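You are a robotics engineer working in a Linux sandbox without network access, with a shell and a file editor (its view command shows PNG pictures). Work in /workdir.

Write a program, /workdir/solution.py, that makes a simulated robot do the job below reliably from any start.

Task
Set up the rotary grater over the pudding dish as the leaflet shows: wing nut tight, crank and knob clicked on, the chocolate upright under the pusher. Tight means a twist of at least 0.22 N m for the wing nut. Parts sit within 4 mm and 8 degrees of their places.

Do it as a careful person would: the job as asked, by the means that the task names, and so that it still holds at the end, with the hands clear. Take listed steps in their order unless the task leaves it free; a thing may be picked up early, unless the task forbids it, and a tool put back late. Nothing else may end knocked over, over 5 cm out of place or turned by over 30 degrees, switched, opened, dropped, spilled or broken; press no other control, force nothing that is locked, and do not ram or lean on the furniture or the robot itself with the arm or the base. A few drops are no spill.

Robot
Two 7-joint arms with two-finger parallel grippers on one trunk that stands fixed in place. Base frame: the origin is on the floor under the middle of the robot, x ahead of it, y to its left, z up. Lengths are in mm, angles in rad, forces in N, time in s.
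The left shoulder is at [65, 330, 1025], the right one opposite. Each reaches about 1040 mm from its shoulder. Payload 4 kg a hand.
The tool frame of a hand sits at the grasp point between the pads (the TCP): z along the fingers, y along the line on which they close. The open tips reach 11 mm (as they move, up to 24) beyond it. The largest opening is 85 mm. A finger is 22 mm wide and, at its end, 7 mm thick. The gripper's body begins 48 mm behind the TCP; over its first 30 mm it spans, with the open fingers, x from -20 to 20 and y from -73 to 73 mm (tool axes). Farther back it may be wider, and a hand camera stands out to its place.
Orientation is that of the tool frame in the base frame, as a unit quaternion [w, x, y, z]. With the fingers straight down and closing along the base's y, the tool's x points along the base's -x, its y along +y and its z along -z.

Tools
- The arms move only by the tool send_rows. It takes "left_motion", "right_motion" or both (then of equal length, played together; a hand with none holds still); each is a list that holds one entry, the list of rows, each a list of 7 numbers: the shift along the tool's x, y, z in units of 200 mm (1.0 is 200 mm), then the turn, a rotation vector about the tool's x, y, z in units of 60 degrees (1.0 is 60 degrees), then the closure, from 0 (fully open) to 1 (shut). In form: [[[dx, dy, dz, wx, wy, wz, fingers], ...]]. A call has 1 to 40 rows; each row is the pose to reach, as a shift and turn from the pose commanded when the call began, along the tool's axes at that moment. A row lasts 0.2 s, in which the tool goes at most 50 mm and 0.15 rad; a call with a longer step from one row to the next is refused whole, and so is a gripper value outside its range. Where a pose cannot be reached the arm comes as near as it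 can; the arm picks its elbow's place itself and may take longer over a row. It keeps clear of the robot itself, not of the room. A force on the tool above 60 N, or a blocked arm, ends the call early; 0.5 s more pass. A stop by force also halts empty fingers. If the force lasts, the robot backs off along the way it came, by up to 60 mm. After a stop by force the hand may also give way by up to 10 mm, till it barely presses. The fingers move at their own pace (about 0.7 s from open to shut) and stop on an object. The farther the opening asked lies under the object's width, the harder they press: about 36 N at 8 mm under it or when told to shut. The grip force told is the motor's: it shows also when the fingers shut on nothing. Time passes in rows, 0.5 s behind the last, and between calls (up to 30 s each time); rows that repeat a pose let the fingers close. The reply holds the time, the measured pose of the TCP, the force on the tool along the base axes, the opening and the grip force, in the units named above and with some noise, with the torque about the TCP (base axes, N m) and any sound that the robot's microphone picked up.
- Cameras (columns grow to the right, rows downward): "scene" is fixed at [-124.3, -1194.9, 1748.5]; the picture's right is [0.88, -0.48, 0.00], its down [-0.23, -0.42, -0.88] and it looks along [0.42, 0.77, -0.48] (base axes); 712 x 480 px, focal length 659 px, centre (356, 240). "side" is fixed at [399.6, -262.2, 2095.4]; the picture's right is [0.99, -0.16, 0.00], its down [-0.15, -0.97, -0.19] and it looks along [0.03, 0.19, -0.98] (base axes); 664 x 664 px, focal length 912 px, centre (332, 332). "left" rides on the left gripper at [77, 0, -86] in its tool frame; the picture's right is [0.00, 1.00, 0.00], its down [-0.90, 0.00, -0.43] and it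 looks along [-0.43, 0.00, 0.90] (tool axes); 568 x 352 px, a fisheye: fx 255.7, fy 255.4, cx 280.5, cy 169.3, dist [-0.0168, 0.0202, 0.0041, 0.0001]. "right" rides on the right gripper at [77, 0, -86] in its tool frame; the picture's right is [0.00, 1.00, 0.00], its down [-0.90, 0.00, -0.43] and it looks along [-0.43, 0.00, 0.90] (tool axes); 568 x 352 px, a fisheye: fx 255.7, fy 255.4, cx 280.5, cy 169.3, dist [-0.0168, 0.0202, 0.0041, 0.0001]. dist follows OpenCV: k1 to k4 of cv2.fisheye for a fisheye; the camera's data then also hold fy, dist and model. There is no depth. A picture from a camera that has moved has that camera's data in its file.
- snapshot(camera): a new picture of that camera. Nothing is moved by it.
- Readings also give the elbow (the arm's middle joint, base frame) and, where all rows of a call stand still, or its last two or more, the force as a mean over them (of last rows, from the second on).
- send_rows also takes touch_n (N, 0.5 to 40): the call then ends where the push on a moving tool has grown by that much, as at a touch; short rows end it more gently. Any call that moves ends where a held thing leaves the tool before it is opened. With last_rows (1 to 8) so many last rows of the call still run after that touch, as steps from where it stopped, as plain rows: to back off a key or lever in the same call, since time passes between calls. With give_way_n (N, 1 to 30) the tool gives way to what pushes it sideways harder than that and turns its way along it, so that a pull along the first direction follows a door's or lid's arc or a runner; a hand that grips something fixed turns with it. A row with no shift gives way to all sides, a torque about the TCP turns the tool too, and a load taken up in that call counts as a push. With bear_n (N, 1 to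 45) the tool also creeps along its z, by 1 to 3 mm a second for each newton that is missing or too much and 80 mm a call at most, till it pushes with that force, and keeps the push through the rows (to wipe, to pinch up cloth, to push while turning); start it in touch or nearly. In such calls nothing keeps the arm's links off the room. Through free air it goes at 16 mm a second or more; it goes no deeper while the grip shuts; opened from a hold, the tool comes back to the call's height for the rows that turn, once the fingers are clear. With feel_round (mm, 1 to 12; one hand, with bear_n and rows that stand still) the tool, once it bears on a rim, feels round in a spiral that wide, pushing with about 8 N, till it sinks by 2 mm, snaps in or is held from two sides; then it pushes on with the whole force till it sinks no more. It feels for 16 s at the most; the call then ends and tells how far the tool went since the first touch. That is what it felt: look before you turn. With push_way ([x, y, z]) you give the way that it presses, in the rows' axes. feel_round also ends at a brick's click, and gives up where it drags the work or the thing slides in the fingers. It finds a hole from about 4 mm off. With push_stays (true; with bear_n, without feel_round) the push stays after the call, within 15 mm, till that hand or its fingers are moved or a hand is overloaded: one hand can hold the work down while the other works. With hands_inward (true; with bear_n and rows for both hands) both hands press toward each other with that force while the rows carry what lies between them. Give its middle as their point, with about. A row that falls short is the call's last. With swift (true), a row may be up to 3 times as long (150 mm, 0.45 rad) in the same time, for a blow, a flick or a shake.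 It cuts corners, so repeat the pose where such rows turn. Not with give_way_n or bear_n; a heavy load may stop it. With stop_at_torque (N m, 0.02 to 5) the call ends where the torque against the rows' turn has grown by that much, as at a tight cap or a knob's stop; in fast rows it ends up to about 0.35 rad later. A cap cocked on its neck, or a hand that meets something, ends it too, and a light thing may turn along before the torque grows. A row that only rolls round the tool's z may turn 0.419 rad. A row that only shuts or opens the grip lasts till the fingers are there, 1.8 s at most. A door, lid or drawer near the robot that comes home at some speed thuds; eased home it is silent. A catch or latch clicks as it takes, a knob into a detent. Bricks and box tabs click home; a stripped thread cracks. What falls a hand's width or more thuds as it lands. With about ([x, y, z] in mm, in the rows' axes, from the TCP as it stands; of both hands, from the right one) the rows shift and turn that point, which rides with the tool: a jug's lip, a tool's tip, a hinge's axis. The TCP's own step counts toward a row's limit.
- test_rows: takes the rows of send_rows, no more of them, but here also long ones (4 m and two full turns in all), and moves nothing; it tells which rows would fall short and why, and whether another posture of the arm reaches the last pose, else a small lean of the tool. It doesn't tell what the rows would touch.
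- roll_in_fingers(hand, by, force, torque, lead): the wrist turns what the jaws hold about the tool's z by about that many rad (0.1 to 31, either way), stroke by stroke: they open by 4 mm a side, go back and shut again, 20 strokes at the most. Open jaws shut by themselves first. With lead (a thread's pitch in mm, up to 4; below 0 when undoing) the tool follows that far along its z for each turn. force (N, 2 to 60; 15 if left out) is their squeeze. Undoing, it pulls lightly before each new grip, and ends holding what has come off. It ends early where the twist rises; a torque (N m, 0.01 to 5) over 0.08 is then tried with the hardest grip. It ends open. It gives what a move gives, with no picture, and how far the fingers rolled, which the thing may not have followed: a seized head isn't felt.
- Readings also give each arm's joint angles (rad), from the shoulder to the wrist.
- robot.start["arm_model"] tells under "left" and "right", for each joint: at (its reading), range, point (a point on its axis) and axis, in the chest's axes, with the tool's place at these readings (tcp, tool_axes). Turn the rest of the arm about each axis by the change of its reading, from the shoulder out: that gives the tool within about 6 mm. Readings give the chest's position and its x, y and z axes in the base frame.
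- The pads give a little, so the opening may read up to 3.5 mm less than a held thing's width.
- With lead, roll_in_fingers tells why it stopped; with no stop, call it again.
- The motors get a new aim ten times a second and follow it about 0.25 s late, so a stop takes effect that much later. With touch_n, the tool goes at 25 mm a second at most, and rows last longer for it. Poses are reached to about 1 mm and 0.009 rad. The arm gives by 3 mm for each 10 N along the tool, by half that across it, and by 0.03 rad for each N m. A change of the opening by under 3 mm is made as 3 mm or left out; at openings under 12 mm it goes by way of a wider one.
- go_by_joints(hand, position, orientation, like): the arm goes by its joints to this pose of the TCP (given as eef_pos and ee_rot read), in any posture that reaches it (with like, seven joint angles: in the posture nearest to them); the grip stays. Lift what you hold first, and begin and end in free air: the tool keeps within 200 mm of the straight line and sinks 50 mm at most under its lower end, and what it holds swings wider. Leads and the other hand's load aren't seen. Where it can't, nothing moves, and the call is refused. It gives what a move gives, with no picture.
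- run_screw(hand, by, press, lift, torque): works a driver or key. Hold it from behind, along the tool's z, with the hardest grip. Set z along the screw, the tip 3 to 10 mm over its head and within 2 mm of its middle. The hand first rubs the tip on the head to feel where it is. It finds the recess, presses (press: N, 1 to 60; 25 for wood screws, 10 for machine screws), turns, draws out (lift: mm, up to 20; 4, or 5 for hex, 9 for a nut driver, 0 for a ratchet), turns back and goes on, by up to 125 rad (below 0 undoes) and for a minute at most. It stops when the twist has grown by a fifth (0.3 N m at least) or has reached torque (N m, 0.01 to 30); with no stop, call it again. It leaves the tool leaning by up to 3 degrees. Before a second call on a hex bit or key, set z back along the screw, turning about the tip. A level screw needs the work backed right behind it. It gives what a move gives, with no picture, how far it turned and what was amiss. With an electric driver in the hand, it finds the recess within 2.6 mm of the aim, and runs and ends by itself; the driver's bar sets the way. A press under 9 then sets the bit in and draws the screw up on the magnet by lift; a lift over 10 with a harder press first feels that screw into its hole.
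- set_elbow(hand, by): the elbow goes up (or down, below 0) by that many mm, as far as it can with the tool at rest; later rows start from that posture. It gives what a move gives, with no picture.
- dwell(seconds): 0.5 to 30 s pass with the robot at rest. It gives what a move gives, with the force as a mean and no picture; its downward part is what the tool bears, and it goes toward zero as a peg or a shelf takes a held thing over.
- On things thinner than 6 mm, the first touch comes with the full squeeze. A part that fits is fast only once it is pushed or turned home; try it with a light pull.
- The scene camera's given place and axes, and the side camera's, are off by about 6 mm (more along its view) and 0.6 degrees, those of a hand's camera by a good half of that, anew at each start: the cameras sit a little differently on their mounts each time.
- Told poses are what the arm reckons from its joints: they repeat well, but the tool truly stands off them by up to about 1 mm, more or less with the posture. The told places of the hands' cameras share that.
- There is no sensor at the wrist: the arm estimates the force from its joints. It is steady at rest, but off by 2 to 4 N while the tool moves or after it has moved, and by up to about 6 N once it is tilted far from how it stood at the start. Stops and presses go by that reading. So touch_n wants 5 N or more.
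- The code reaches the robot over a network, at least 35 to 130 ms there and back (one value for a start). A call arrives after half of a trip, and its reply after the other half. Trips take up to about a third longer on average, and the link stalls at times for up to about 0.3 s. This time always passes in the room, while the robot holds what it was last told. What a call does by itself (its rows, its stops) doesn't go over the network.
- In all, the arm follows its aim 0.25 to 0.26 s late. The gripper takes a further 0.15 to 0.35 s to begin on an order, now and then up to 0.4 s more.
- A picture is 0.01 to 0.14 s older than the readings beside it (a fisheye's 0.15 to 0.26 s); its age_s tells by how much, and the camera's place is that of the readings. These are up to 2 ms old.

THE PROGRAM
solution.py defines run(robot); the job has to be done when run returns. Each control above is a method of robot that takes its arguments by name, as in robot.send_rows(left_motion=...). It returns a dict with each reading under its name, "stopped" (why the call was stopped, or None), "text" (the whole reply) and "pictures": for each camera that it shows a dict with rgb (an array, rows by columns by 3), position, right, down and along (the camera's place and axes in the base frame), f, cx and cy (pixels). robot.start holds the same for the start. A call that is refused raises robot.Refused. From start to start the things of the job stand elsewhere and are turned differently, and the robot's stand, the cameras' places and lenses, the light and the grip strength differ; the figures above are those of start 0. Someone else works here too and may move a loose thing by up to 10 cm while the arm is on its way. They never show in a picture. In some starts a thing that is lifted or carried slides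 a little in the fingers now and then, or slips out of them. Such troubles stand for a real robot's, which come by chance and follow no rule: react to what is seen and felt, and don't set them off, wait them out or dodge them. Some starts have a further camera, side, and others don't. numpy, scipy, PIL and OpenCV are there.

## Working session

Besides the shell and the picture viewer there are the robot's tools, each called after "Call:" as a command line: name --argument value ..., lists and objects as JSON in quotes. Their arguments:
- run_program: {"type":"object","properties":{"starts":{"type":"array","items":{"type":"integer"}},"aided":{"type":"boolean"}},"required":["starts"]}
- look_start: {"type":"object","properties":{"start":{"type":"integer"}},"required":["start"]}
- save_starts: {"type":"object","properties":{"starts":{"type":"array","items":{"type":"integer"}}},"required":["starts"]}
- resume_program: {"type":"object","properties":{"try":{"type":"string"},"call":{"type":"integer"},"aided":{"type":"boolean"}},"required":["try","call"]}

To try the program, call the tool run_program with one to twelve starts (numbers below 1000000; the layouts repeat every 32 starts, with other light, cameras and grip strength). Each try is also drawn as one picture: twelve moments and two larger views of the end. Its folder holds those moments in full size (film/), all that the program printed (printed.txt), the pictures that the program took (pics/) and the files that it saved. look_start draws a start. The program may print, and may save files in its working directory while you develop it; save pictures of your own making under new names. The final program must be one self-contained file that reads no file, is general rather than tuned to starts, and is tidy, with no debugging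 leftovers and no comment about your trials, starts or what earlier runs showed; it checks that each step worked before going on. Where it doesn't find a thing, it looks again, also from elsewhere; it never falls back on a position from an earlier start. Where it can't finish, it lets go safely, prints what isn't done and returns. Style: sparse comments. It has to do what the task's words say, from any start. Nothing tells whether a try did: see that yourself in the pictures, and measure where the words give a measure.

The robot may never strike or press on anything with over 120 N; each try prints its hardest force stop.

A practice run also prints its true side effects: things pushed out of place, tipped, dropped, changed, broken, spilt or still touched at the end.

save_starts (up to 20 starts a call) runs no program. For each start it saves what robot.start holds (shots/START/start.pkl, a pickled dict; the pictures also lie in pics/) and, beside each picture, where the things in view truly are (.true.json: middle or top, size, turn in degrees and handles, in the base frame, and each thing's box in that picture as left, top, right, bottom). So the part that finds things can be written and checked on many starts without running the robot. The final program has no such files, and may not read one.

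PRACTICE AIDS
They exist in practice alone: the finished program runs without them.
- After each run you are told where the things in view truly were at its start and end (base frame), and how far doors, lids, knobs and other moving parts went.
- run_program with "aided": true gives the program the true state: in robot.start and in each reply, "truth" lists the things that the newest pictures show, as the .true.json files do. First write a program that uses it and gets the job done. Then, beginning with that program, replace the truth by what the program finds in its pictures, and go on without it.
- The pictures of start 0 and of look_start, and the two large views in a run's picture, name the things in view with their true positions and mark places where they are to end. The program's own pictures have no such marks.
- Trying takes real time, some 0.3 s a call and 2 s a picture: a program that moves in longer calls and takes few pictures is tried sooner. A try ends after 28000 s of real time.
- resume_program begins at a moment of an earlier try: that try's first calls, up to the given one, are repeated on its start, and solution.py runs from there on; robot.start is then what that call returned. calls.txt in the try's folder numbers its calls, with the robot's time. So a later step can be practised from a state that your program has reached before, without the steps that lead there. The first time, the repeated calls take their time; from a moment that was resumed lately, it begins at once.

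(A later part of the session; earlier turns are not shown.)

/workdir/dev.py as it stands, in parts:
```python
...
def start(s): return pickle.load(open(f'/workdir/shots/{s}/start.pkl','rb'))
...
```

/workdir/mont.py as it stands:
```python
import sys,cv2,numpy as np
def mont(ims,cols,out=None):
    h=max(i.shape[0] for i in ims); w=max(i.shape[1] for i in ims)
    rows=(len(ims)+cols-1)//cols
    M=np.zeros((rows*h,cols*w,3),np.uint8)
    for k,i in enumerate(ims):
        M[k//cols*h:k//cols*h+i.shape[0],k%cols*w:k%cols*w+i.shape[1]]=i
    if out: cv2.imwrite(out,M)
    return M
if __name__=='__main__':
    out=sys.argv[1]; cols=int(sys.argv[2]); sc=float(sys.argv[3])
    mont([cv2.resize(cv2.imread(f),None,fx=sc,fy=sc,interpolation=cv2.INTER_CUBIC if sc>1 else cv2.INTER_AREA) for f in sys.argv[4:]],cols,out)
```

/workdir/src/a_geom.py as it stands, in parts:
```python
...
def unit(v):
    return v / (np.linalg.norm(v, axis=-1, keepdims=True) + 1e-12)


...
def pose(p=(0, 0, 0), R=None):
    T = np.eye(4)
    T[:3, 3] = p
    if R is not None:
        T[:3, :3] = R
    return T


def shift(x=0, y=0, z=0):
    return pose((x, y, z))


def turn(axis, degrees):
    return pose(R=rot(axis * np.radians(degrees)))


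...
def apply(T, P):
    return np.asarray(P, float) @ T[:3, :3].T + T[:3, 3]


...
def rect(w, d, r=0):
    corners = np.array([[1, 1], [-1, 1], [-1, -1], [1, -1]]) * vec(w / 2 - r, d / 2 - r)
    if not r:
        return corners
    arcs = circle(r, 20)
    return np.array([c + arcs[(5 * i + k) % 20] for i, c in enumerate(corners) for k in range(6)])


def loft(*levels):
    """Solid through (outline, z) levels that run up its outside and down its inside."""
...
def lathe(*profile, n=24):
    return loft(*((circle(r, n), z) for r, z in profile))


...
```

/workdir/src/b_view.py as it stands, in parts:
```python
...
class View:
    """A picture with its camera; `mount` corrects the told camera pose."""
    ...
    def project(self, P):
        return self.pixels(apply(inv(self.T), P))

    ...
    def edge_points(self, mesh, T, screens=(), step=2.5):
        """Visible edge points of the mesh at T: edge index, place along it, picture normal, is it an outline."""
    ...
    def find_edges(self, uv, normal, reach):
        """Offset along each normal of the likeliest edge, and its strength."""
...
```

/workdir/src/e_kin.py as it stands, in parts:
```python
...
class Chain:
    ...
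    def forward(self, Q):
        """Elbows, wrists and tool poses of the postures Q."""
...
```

View /workdir/v/a.png

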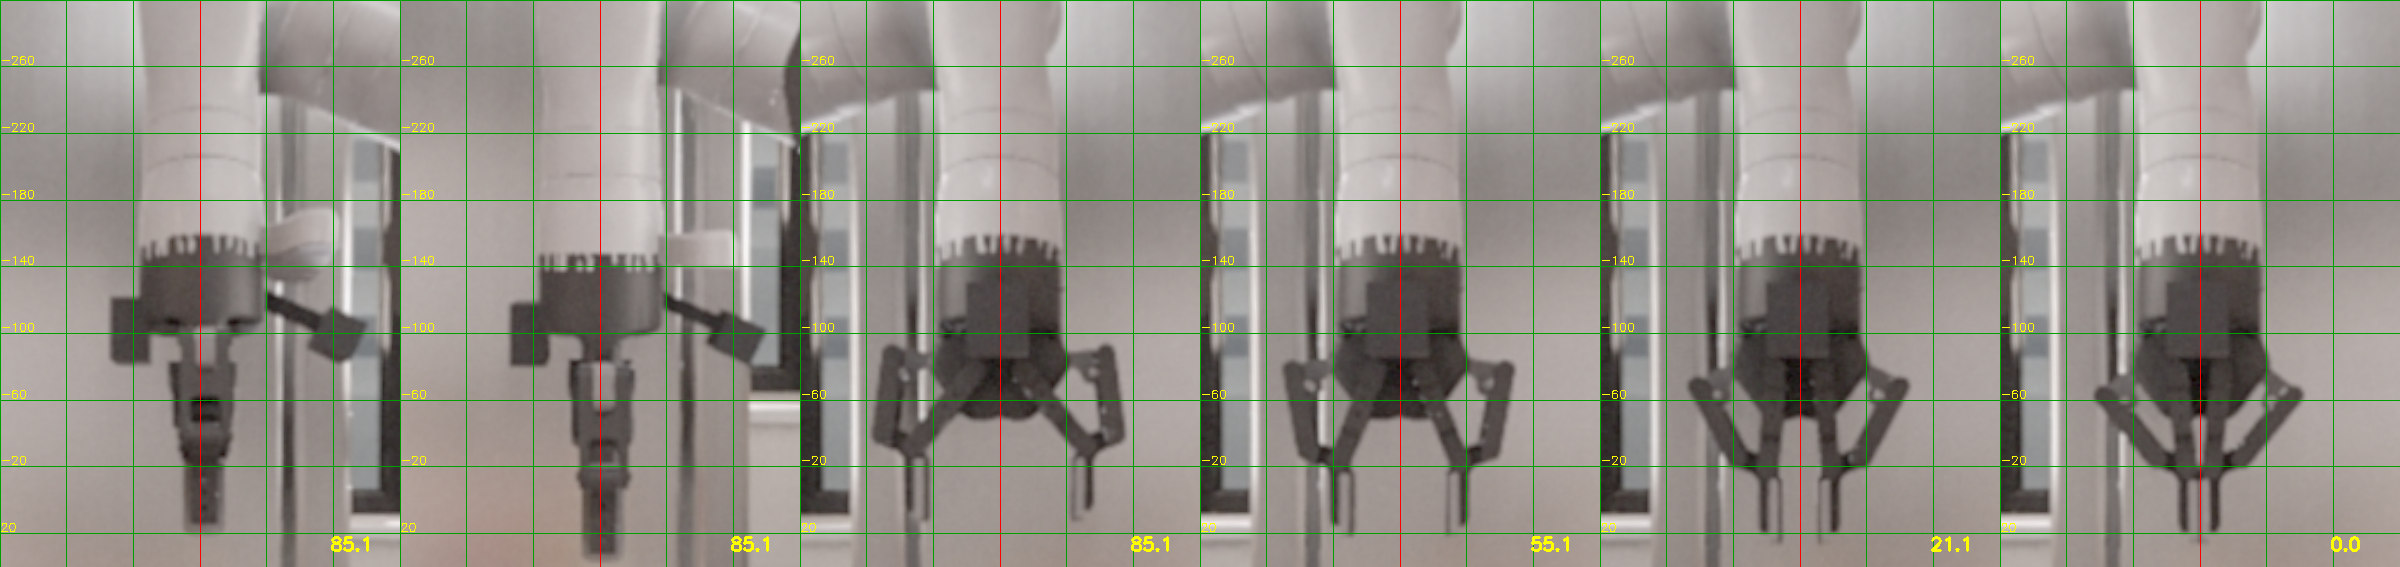

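```bash
cd /workdir; python3 - <<'E'
from dev import *
def ray(v,u,w):
    p=v.pic; return v.T[:3,3],unit(v.T[:3,:3]@vec((u-p['cx'])/p['f'],(w-p['cy'])/p['f'],1))
def tri(*o):
    A=0;b=0
    for s,u,w in o:
        c,d=ray(View(start(s)['pictures']['scene']),u,w); M=np.eye(3)-np.outer(d,d); A=A+M;b=b+M@c
    return np.linalg.solve(A,b).round()
print('mast foot',tri((0,112,405),(26,(1158-926)/1.3,413/1.3),(13,117/1.3,(1172-624)/1.3)))
print('head',tri((0,65,30),(13,60/1.3,(668-624)/1.3),(29,(975-926)/1.3,(660-624)/1.3)),'neck',tri((0,47,107),(26,(1103-926)/1.3,78/1.3)))
E
cat > src/c_parts.py <<'E'


# ---------------------------------------------------------------- the parts (mm; z up from each part's foot)

COUNTER = 900
PLATE = 18
POST, STUD, RECESS = shift(30, 16, PLATE), shift(30, -42.5, PLATE), shift(-37, 16, PLATE)
AXLE = shift(z=88.5) @ turn(EY, 90)


def base_mesh():
    stud = lathe((3.1, -1), (3.1, 22), (2, 24), n=12)
    return (box(180, 124, 1.8, PLATE, 14) + box(22, 22, -1, 35).at(POST) + stud.at(STUD) + rim(24.8, 0, 32).at(RECESS))


def housing_mesh():
    barrel = lathe((24, 25.5), (24, -27), (29, -27), (29, 30.5), (6, 30.5), (6, 25.5)).at(AXLE)
    neck = loft((rect(38, 33.2), 108), (rect(38, 33.2), 130), (rect(33.4, 28.6), 130), (rect(33.4, 28.6), 113))
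    tab = box(26, 58, 0, 6).at(shift(y=-41)) + rim(3.7, 6, 12).at(shift(y=-58.5))
    return box(30.6, 30.6, 0, 63.5) + barrel + neck + tab


def nut_mesh():
    outline = np.array([[7.4, 4], [15, 6], [17, 8], [17, 16.7], [15, 18.7], [11, 18.7], [9, 16.7], [7.4, 11.3]])
    wing = loft((outline, -1.7), (outline, 1.7)).at(turn(EX, 90))
    return lathe((3.1, 0), (8, 0), (8, 11.3), (3.1, 11.3), (3.1, 0), n=16) + wing + wing.at(turn(EZ, 180))


def crank_mesh():
    hub = lathe((12.5, 0), (12.5, 17.3), (11, 18.8))
    return hub + box(60, 15.2, 0, 7, 6).at(shift(30)) + lathe((4, 6), (4, 30), n=12).at(shift(52))


def hopper_mesh():
    outer, inner = rect(47.3, 42.3), rect(33.5, 28.5)
    return loft((inner, 12), (outer * 0.84, 12), (outer * 0.84, 0), (outer, 0), (outer, 40), (inner, 40), (inner, 12))


MESH = {
    "base": base_mesh(),
    "housing": housing_mesh(),
    "washer": lathe((3.45, 0), (10.8, 0), (10.8, 7.8), (3.45, 7.8), (3.45, 0)),
    "nut": nut_mesh(),
    "dish": lathe((24, 0), (24, 10), (28.7, 22), (28.7, 37), (26.8, 37), (26.8, 30.5)),
    "drum": lathe((21, 18), (21, 0), (26.3, 0), (26.3, 18), (23, 18), (23, 72), (21.5, 73.5), (4.5, 73.5), (4.5, 96)),
    "crank": crank_mesh(),
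    "knob": lathe((4.6, 12), (4.6, 0), (10.3, 0), (10.3, 24), (12.3, 30), (12.3, 33), (10, 35)),
    "hopper": hopper_mesh(),
    "chocolate": box(22.2, 22.2, 0, 30),
    "pusher": box(31.2, 26.6, 0, 36) + lathe((7, 35), (7, 42.7), (12.6, 42.7), (12.6, 53), (9.2, 56)),
}


def surface_points(mesh, spacing=4):
    points = []
    for a, b, c in mesh.tris:
        n = int(max(np.linalg.norm(b - a), np.linalg.norm(c - a)) / spacing * 1.5) + 1
        i, j = np.triu_indices(n + 1)
        points.append(a + np.outer(i, b - a) / n + np.outer(n - j, c - a) / n)
    points = np.concatenate(points)
    return points[np.unique(np.round(points / spacing), axis=0, return_index=True)[1]]


CLOUD = {name: surface_points(mesh) for name, mesh in MESH.items()}


# ---------------------------------------------------------------- the hand (tool frame)

def tip_reach(opening):
    return 11 + 0.945 * (np.sqrt(57.1 ** 2 - (opening / 2 - 4.9) ** 2) - 43)


def hand_boxes(opening):
    """(low corner, high corner) of the boxes that enclose the hand."""
    tip, y = tip_reach(opening), opening / 2
    knuckle, knee = 62 + 0.15 * opening, 62 + 0.3 * opening
    side = [((-11, y, tip - 38), (11, y + 7.5, tip)),
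            ((-16, y, tip - 52), (16, y + 31, tip - 38)),
            ((-20, y / 2, -50), (20, (y + 31 + knuckle) / 2, tip - 52)),
            ((-20, 0, -knee - 8), (20, knuckle, -50))]
    mirrored = [((a[0], -b[1], a[2]), (b[0], -a[1], b[2])) for a, b in side]
    body = [((-20, -40, -100), (20, 40, -48)), ((-39, -25, -310), (39, 25, -100)), ((-25, -39, -310), (25, 39, -100)),
            ((-56, -17, -123), (-30, 17, -81)), ((60, -17, -118), (101, 17, -79)), ((38, -46, -163), (83, 46, -139))]
    return np.array(side + mirrored + body, float)


def hand_screen(opening):
    """Triangles of what the hand hides from its own camera."""
    boxes = hand_boxes(opening)[:9] + np.array([[-1.2], [1.2]])
    return np.concatenate([box(*(b - a)[:2], a[2], b[2]).at(shift(*(a + b)[:2] / 2)).tris for a, b in boxes])


def hand_clearance(T, opening, points):
    """Distance of the nearest point from the hand at T; below 0 inside it."""
    P = apply(inv(T), points)
    P = P[(np.abs(P[:, :2]) < 125).all(1) & (P[:, 2] < 50)]
    if not len(P):
        return 25
    boxes = hand_boxes(opening)
    out = np.maximum(boxes[:, 0] - P[:, None], P[:, None] - boxes[:, 1])
    return min(25, (np.linalg.norm(np.maximum(out, 0), axis=2) + np.minimum(out.max(2), 0)).min())
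E
cat > src/d_see.py <<'E'


# ---------------------------------------------------------------- fitting a part to pictures

ON_COUNTER = vec(15, 15, 0.4, 0.01, 0.01, 15)
FINE, WIDE = (3, 2, 1.5, 1.5), (8, 6, 4, 3, 2, 1.5, 1.5)


def nudge(d):
    """Pose of a small shift (mm) and turn (degrees)."""
    return pose(d[:3], rot(np.radians(d[3:6])))


def fit(views, mesh, T0, spread, frame=None, screens=None, reaches=WIDE, mount_spread=None):
    """Lay the mesh's edges on those in the pictures. `spread` says how far the pose may be off along
    the axes of `frame`; with `mount_spread` the views' camera mount is fitted too.
    Returns the pose and the share of the outline that the pictures bear out."""
    frame = pose(T0[:3, 3]) if frame is None else frame
    local, mount0 = inv(frame) @ T0, views[0].mount
    spread = np.r_[spread, [] if mount_spread is None else mount_spread]
    x, share = np.zeros(len(spread)), 0

    def place(x):
        if mount_spread is not None:
            for view in views:
                view.mount = mount0 @ nudge(x[6:])
        return frame @ nudge(x) @ local

    for reach in reaches:
        T, seen = place(x), []
        for i, view in enumerate(views):
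            idx, s, normal, outline = view.edge_points(mesh, T, screens[i] if screens else ())
            if len(idx):
                P = mesh.edges[idx, 0] * (1 - s) + mesh.edges[idx, 1] * s
                uv = view.project(apply(T, P))
                offset, strength = view.find_edges(uv, normal, reach)
                seen.append((view, P, normal, uv + offset[:, None] * normal, strength, outline))
        if sum(len(s[1]) for s in seen) < 12:
            return T0, 0

        def residual(x):
            T = place(x)
            return np.concatenate([((view.project(apply(T, P)) - goal) * normal).sum(1) for view, P, normal, goal, *_ in seen])

        strength, outline = (np.concatenate([s[k] for s in seen]) for k in (4, 5))
        r = residual(x)
        J = np.stack([(residual(x + 0.01 * e) - r) / 0.01 for e in np.eye(len(x))], 1)
        trust = strength ** 2 / (strength ** 2 + 25) * np.where(outline, 1, 0.5)
        step = np.zeros(len(x))
        for _ in range(6):
            w = trust / (1 + ((r + J @ step) / (0.45 * reach)) ** 2) ** 2
            step = -np.linalg.solve(J.T @ (J * w[:, None]) + np.diag(2 / spread ** 2), J.T @ (w * r) + 2 * x / spread ** 2)
        x = x + step
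        share = ((np.abs(r + J @ step) < 1) & (strength > 2.5))[outline].mean() if outline.any() else 0
    return place(x), share
E
cat > src/f_room.py <<'E'


# ---------------------------------------------------------------- the room, and ways through it

def region(*planes):
    """Convex solid: the points p with n.p <= n.q for each (n, q)."""
    return np.array([[*unit(vec(*n)), -unit(vec(*n)) @ vec(*q)] for n, q in planes])


def kitchen(corner):
    """The fixed furniture, laid out from the hob's front left corner."""
    def at(x, y, z=0):
        return corner[0] + x, corner[1] + y, COUNTER + z

    def block(x, y0, y1, z):
        return region(((-1, 0, 0), at(x, 0)), ((0, -1, 0), at(0, y0)), ((0, 1, 0), at(0, y1)), ((0, 0, 1), at(0, 0, z)))

    return {
        "counter": block(-95, -2000, 2000, 0),
        "fridge": block(-118, 540, 2000, 2000),
        "fridge handle": block(-185, 1060, 1140, 2000),
        "hob": block(0, -2000, -35, 58),
        "pot": block(0, -2000, -255, 165),
        "back wall": block(530, -2000, 2000, 2000),
        "leaflet": region(((-0.82, 0, 0.57), at(302, 0)), ((0, 0, 1), at(0, 0, 285)), ((0, -1, 0), at(0, 30))),
        "hood": region(((-0.79, 0, -0.61), at(422, 0, 440)), ((0, 1, 0), at(0, 70)), ((0, 0, -1), at(0, 0, 440))),
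    }


def line_of_balls(a, b, radius, n):
    return np.c_[np.linspace(a, b, n), np.full(n, radius)]


TRUNK = np.r_[line_of_balls(vec(-110, 0, 750), vec(-110, 0, 1650), 45, 19), [[-75, 0, 1640, 100]]]


def hand_balls(opening, load=None):
    """Balls (x, y, z, radius) in the tool frame that cover the hand, and the points it carries."""
    y, tip = opening / 2, tip_reach(opening)
    balls = [(0, 0, z, 43) for z in (-265, -225, -185, -150, -115)] + [(81, 0, -98, 25), (-42, 0, -102, 23)]
    for s in (-1, 1):
        balls += [(62, 26 * s, -151, 24), (0, s * (y + 3), tip - 9, 13), (0, s * (y + 3), tip - 28, 13),
                  (0, s * (y + 16), tip - 47, 19), (0, s * (44 + 0.13 * opening), -64 - 0.1 * opening, 25)]
    if load is not None:
        cells = np.unique(np.round(load / 14), axis=0) * 14
        balls += [(*c, 10) for c in cells]
    return np.array(balls, float)


def arm_balls(chain, Q, hand):
    """Centres (per posture) and radii of the balls that cover an arm."""
    elbow, wrist, T = chain.forward(Q)
    upper = [chain.shoulder + s * (elbow - chain.shoulder) for s in np.linspace(0.25, 1, 6)]
    fore = [elbow + s * (wrist - elbow) for s in np.linspace(0.17, 1, 6)]
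    tool = np.einsum("nij,kj->nki", T[:, :3, :3], hand[:, :3]) + T[:, None, :3, 3]
    return np.concatenate([np.stack(upper + fore, 1), tool], 1), np.r_[[52] * 5, 68, 58, 48, 46, 46, 50, 58, hand[:, 3]]


class Space:
    """What an arm must keep clear of: furniture, the robot, and (unless `near`) the things on the counter."""

    def __init__(self, chain, hand, room, balls, posts):
        self.chain, self.hand, self.room, self.posts = chain, hand, room, posts
        self.balls = np.r_[TRUNK, balls]
        self.column = line_of_balls(chain.shoulder - 280 * EZ, chain.shoulder, 70, 6)

    def clearance(self, Q, near=False):
        C, r = arm_balls(self.chain, Q, self.hand)
        free = np.full(C.shape[:2], 1000.)
        for name, planes in self.room.items():
            out = C @ planes[:, :3].T + planes[:, 3]
            d = np.linalg.norm(np.maximum(out, 0), axis=2) + np.minimum(out.max(2), 0)
            free = np.minimum(free, d + 20 * (near and name == "counter"))
        free = np.minimum(free, (np.linalg.norm(C[:, :, None] - self.balls[:, :3], axis=3) - self.balls[:, 3]).min(2) - 15)
        own = np.r_[self.column]
        free[:, 10:] = np.minimum(free[:, 10:], (np.linalg.norm(C[:, 10:, None] - own[:, :3], axis=3) - own[:, 3]).min(2))
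        if len(self.posts) and not near:
            aside = np.linalg.norm(C[:, :, None, :2] - self.posts[:, :2], axis=3) - self.posts[:, 2]
            free = np.minimum(free, np.maximum(aside, C[:, :, 2:] - self.posts[:, 3]).min(2))
        return (free - r).min(1)

    def open_between(self, a, b, margin):
        n = int((np.abs(b - a) * vec(1, 1, 0.8, 0.8, 0.5, 0.5, 0.3)).sum() / 0.04) + 2
        return self.clearance(np.linspace(a, b, n)).min() >= margin

    def route(self, a, b):
        """Postures from a to b with free straight ways between them, or None."""
        ends = self.clearance(np.array([a, b])).min()
        rng = np.random.default_rng(0)
        for margin in (min(18, ends - 1), min(6, ends - 3)):
            if self.open_between(a, b, margin):
                return [a, b]
            path = self.explore(a, b, margin, rng)
            if path:
                return self.shorten(path, margin, rng)
        return None

    def explore(self, a, b, margin, rng):
        trees = [([a], [-1]), ([b], [-1])]

        def grow(tree, goal, most):
            nodes, parents = tree
            k = int(np.linalg.norm(np.array(nodes) - goal, axis=1).argmin())
            for _ in range(most):
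                d = goal - nodes[k]
                last = np.linalg.norm(d) < 0.4
                q = goal if last else nodes[k] + 0.4 * unit(d)
                if not self.open_between(nodes[k], q, margin):
                    break
                nodes.append(q)
                parents.append(k)
                k = len(nodes) - 1
                if last:
                    return k, True
            return k, False

        def branch(tree, k):
            return [] if k < 0 else branch(tree, tree[1][k]) + [tree[0][k]]

        for n in range(900):
            s = rng.random()
            goal = a + s * (b - a) + rng.normal(size=7) * (0.3 + min(n, 300) / 400)
            goal = np.clip(goal, self.chain.limits[:, 0] + 0.1, self.chain.limits[:, 1] - 0.1)
            i, _ = grow(trees[n % 2], goal, 2)
            j, met = grow(trees[1 - n % 2], trees[n % 2][0][i], 30)
            if met:
                i, j = (i, j) if n % 2 == 0 else (j, i)
                return branch(trees[0], i) + branch(trees[1], j)[::-1][1:]
        return None

    def shorten(self, path, margin, rng):
        for _ in range(60):
            if len(path) < 3:
                break
            i, j = np.sort(rng.choice(len(path) - 1, 2, replace=False))
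            p, q = (path[k] + rng.random() * (path[k + 1] - path[k]) for k in (i, j))
            if self.open_between(p, q, margin):
                path = path[:i + 1] + [p, q] + path[j + 1:]
        short = [0]
        while short[-1] < len(path) - 1:
            i = short[-1]
            short.append(next(j for j in range(len(path) - 1, i, -1) if j == i + 1 or self.open_between(path[i], path[j], margin)))
        return [path[k] for k in short]
E
```

```text
mast foot [-72.  26. 738.]
head [ -10.   37. 1542.] neck [ -66.    5. 1410.]
```

```bash
cd /workdir; ls -la . src runs; cat src/a_geom.py src/b_view.py
```

```text
.:
total 76
drwxr-xr-x  8 agent agent 4096 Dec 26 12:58 .
drwxr-xr-x 22 root  root  4096 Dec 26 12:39 ..
-rw-r--r--  1 agent agent  724 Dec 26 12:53 crop.py
-rw-r--r--  1 agent agent 4024 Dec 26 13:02 dev.py
-rw-r--r--  1 agent agent 1071 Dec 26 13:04 e1.py
-rw-r--r--  1 agent agent  647 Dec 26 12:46 lay.py
-rw-r--r--  1 agent agent  633 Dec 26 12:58 m1.py
-rw-r--r--  1 agent agent 3142 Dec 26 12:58 m2.py
-rw-r--r--  1 agent agent  582 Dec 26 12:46 mont.py
drwxr-xr-x  2 agent agent 4096 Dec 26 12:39 pics
drwxr-xr-x  8 agent agent 4096 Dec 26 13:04 runs
drwxr-xr-x 34 agent agent 4096 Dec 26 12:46 shots
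-rw-r--r--  1 agent agent 4403 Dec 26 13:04 solution.py
drwxr-xr-x  2 agent agent 4096 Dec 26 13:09 src
drwxr-xr-x  3 agent agent 4096 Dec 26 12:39 start0
drwxr-xr-x  2 agent agent 4096 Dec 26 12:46 v
-rw-r--r--  1 agent agent 3332 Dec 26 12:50 xlib.py

runs:
total 32
drwxr-xr-x 8 agent agent 4096 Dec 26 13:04 .
drwxr-xr-x 8 agent agent 4096 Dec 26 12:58 ..
drwxr-xr-x 4 agent agent 4096 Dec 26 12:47 003_start0
drwxr-xr-x 4 agent agent 4096 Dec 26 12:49 004_start0
drwxr-xr-x 4 agent agent 4096 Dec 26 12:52 005_start0
drwxr-xr-x 4 agent agent 4096 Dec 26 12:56 006_start0
drwxr-xr-x 4 agent agent 4096 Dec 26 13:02 007_start6
drwxr-xr-x 4 agent agent 4096 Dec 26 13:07 008_start0

src:
total 48
drwxr-xr-x 2 agent agent 4096 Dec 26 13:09 .
drwxr-xr-x 8 agent agent 4096 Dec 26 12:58 ..
-rw-r--r-- 1 agent agent 4238 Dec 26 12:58 a_geom.py
-rw-r--r-- 1 agent agent 4457 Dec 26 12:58 b_view.py
-rw-r--r-- 1 agent agent 4375 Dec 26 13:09 c_parts.py
-rw-r--r-- 1 agent agent 2524 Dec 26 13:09 d_see.py
-rw-r--r-- 1 agent agent 3516 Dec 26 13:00 e_kin.py
-rw-r--r-- 1 agent agent 6536 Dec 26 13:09 f_room.py
import numpy as np
import cv2
from scipy import ndimage
from scipy.spatial.transform import Rotation

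EX, EY, EZ = np.eye(3)


# ---------------------------------------------------------------- poses

def vec(*v):
    return np.array(v, float)


def unit(v):
    return v / (np.linalg.norm(v, axis=-1, keepdims=True) + 1e-12)


def rot(v):
    return cv2.Rodrigues(np.asarray(v, float))[0]


def rotvec(R):
    return Rotation.from_matrix(R[:3, :3]).as_rotvec()


def pose(p=(0, 0, 0), R=None):
    T = np.eye(4)
    T[:3, 3] = p
    if R is not None:
        T[:3, :3] = R
    return T


def shift(x=0, y=0, z=0):
    return pose((x, y, z))


def turn(axis, degrees):
    return pose(R=rot(axis * np.radians(degrees)))


def inv(T):
    return pose(-T[:3, :3].T @ T[:3, 3], T[:3, :3].T)


def apply(T, P):
    return np.asarray(P, float) @ T[:3, :3].T + T[:3, 3]


def moved(T, d):
    return pose(T[:3, 3] + d, T[:3, :3])


def heading(v):
    return np.degrees(np.arctan2(v[1], v[0]))


def angle(a, b):
    return np.degrees(np.arccos(np.clip(unit(a) @ unit(b), -1, 1)))


def wrap(degrees, period=360):
    return (degrees + period / 2) % period - period / 2


def gap(A, B):
    """Distance (mm) and turn (degrees) between two poses."""
    return np.linalg.norm(A[:3, 3] - B[:3, 3]), np.degrees(np.linalg.norm(rotvec(inv(A) @ B)))


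# ---------------------------------------------------------------- meshes

class Mesh:
    """Triangles, and the edges that a picture may show, each with the normals of its two faces."""

    def __init__(self, tris, edges, normals):
        self.tris, self.edges, self.normals = tris, edges, normals

    def __add__(self, other):
        return Mesh(*(np.concatenate([getattr(self, k), getattr(other, k)]) for k in ("tris", "edges", "normals")))

    def at(self, T):
        return Mesh(apply(T, self.tris), apply(T, self.edges), self.normals @ T[:3, :3].T)


def circle(r, n=24):
    a = np.arange(n) * 2 * np.pi / n
    return r * np.c_[np.cos(a), np.sin(a)]


def rect(w, d, r=0):
    corners = np.array([[1, 1], [-1, 1], [-1, -1], [1, -1]]) * vec(w / 2 - r, d / 2 - r)
    if not r:
        return corners
    arcs = circle(r, 20)
    return np.array([c + arcs[(5 * i + k) % 20] for i, c in enumerate(corners) for k in range(6)])


def loft(*levels):
    """Solid through (outline, z) levels that run up its outside and down its inside."""
    rings = [np.c_[o, np.full(len(o), z)] for o, z in levels]
    V = np.array([0 * rings[0] + rings[0].mean(0), *rings, 0 * rings[-1] + rings[-1].mean(0)])
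    a, b = V[:-1], V[1:]
    a2, b2 = np.roll(a, -1, 1), np.roll(b, -1, 1)
    N = unit(np.cross(b2 - a, b - a2))
    tris = np.concatenate([np.stack([a, a2, b2], 2)[1:].reshape(-1, 3, 3),
                           np.stack([a, b2, b], 2)[:-1].reshape(-1, 3, 3)])
    edges = np.concatenate([np.stack([b[:-1], b2[:-1]], 2), np.stack([a, b], 2)[1:-1]]).reshape(-1, 2, 3)
    normals = np.concatenate([np.stack([N[:-1], N[1:]], 2), np.stack([np.roll(N, 1, 1), N], 2)[1:-1]]).reshape(-1, 2, 3)
    real = (normals[:, 0] * normals[:, 1]).sum(1) < 0.9999
    return Mesh(tris, edges[real], normals[real])


def lathe(*profile, n=24):
    return loft(*((circle(r, n), z) for r, z in profile))


def box(w, d, z0, z1, r=0):
    return loft((rect(w, d, r), z0), (rect(w, d, r), z1))


def rim(r, z, n=24):
    """The edge of a hole in a face that looks along z."""
    P = np.c_[circle(r, n), np.full(n, z)]
    Q = np.roll(P, -1, 0)
    inward = -unit((P + Q) * vec(1, 1, 0))
    return Mesh(np.zeros((0, 3, 3)), np.stack([P, Q], 1), np.stack([0 * P + EZ, 0.5 * inward + 0.87 * EZ * 0.9], 1))


def hidden(P, tris, eye, slack=0.7):
    """Which points lie behind the triangles, seen from the eye."""
    t = tris - eye
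    n = np.cross(t[:, 1] - t[:, 0], t[:, 2] - t[:, 0])
    h = (n * t[:, 0]).sum(1)
    t, n, h = t[h < -1e-6], n[h < -1e-6], h[h < -1e-6]
    D = (P - eye).astype(np.float32)
    far = np.linalg.norm(D, axis=1, keepdims=True)
    D = D / far
    inside = np.ones((len(P), len(t)), bool)
    for k in range(3):
        inside &= D @ unit(np.cross(t[:, k], t[:, (k + 1) % 3])).T.astype(np.float32) < 0
    return (inside & ((D * (far - slack)) @ n.T.astype(np.float32) < h)).any(1)


# ---------------------------------------------------------------- pictures

class View:
    """A picture with its camera; `mount` corrects the told camera pose."""

    def __init__(self, pic, mount=None):
        self.pic = pic
        R = np.c_[pic["right"], pic["down"], pic["along"]]
        self.told = pose(pic["position"], Rotation.from_matrix(R).as_matrix())
        self.mount = np.eye(4) if mount is None else mount
        self.rgb = pic["rgb"].astype(np.float32)
        r, g, b = self.rgb.transpose(2, 0, 1)
        light = cv2.GaussianBlur((r + g + b) / 3, (0, 0), 0.6)
        tint = [cv2.GaussianBlur(c, (0, 0), 0.8) for c in (1.2 * (r - g), 2.0 * (g - b))]
        self.channels = np.dstack([light, *tint]) * (100 / np.percentile(light[light > 8], 75))

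    @property
    def T(self):
        return self.told @ self.mount

    def pixels(self, C):
        """Picture coordinates of points in the camera's frame."""
        p = self.pic
        x, y, z = np.moveaxis(C, -1, 0)
        if p.get("model") == "fisheye":
            r = np.hypot(x, y) + 1e-9
            t = np.arctan2(r, z)
            k, t2 = p["dist"], t * t
            scale = t * (1 + t2 * (k[0] + t2 * (k[1] + t2 * (k[2] + t2 * k[3])))) / r
        else:
            scale = 1 / np.maximum(z, 1e-3)
        return np.stack([p["cx"] + p["f"] * x * scale, p["cy"] + p.get("fy", p["f"]) * y * scale], -1)

    def project(self, P):
        return self.pixels(apply(inv(self.T), P))

    def shows(self, uv, margin=4):
        h, w = self.rgb.shape[:2]
        u, v = uv[..., 0], uv[..., 1]
        ok = (u > margin) & (u < w - 1 - margin) & (v > margin) & (v < h - 1 - margin)
        if self.pic.get("model") == "fisheye":
            ok &= np.hypot(u - self.pic["cx"], v - self.pic["cy"]) < 0.47 * w - margin
        return ok

    def sample(self, image, uv):
        uv = uv.astype(np.float32)
        return cv2.remap(image, uv[..., 0], uv[..., 1], cv2.INTER_LINEAR, borderMode=cv2.BORDER_REPLICATE)

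    def edge_points(self, mesh, T, screens=(), step=2.5):
        """Visible edge points of the mesh at T: edge index, place along it, picture normal, is it an outline."""
        M = inv(self.T) @ T
        eye = inv(M)[:3, 3]
        sight = unit(eye - mesh.edges.mean(1))
        facing = (mesh.normals * sight[:, None]).sum(2)
        outline = (facing[:, 0] > 0) != (facing[:, 1] > 0)
        crease = (facing.min(1) > 0) & ((mesh.normals[:, 0] * mesh.normals[:, 1]).sum(1) < 0.8)
        idx = np.flatnonzero(outline | crease)
        ends = self.pixels(apply(M, mesh.edges[idx]))
        total = np.r_[0, np.cumsum(np.minimum(np.linalg.norm(ends[:, 1] - ends[:, 0], axis=1), 600))]
        at = np.arange(step / 2, total[-1], step)
        k = np.searchsorted(total, at) - 1
        idx, s = idx[k], ((at - total[k]) / np.diff(total)[k])[:, None]
        a, b = mesh.edges[idx, 0], mesh.edges[idx, 1]
        P = a + s * (b - a)
        uv = self.pixels(apply(M, P))
        way = unit(self.pixels(apply(M, P + 0.2 * unit(b - a))) - uv)
        normal = np.c_[way[:, 1], -way[:, 0]]
        out = unit(mesh.normals[idx].sum(1))
        normal *= np.sign(((self.pixels(apply(M, P + 0.2 * out)) - uv) * normal).sum(1) + 1e-12)[:, None]
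        keep = self.shows(uv)
        if keep.any():
            keep &= ~hidden(P + 0.15 * out, mesh.tris, eye)
        for tris in screens:
            if keep.any():
                keep &= ~hidden(apply(T, P), tris, self.T[:3, 3])
        return idx[keep], s[keep], normal[keep], outline[idx[keep]]

    def find_edges(self, uv, normal, reach):
        """Offset along each normal of the likeliest edge, and its strength."""
        steps = np.arange(-reach - 1, reach + 1.01, 0.5)
        line = uv[:, None] + steps[None, :, None] * normal[:, None]
        side = np.c_[-normal[:, 1], normal[:, 0]][:, None]
        profile = sum(self.sample(self.channels, line + k * side) for k in (-1, 0, 1)) / 3
        slope = np.linalg.norm(profile[:, 2:] - profile[:, :-2], axis=2)
        mid = slope[:, 1:-1]
        peak = (mid >= slope[:, :-2]) & (mid >= slope[:, 2:])
        best = (peak * mid / (mid + 8) * np.exp(-0.5 * (steps[2:-2] / (0.7 * reach)) ** 2)).argmax(1)
        i = np.arange(len(uv))
        a, b, c = slope[i, best], slope[i, best + 1], slope[i, best + 2]
        fine = np.clip(0.5 * (a - c) / np.minimum(a - 2 * b + c, -1e-6), -0.5, 0.5)
        return steps[2:-2][best] + 0.5 * fine, b * peak[i, best]
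```

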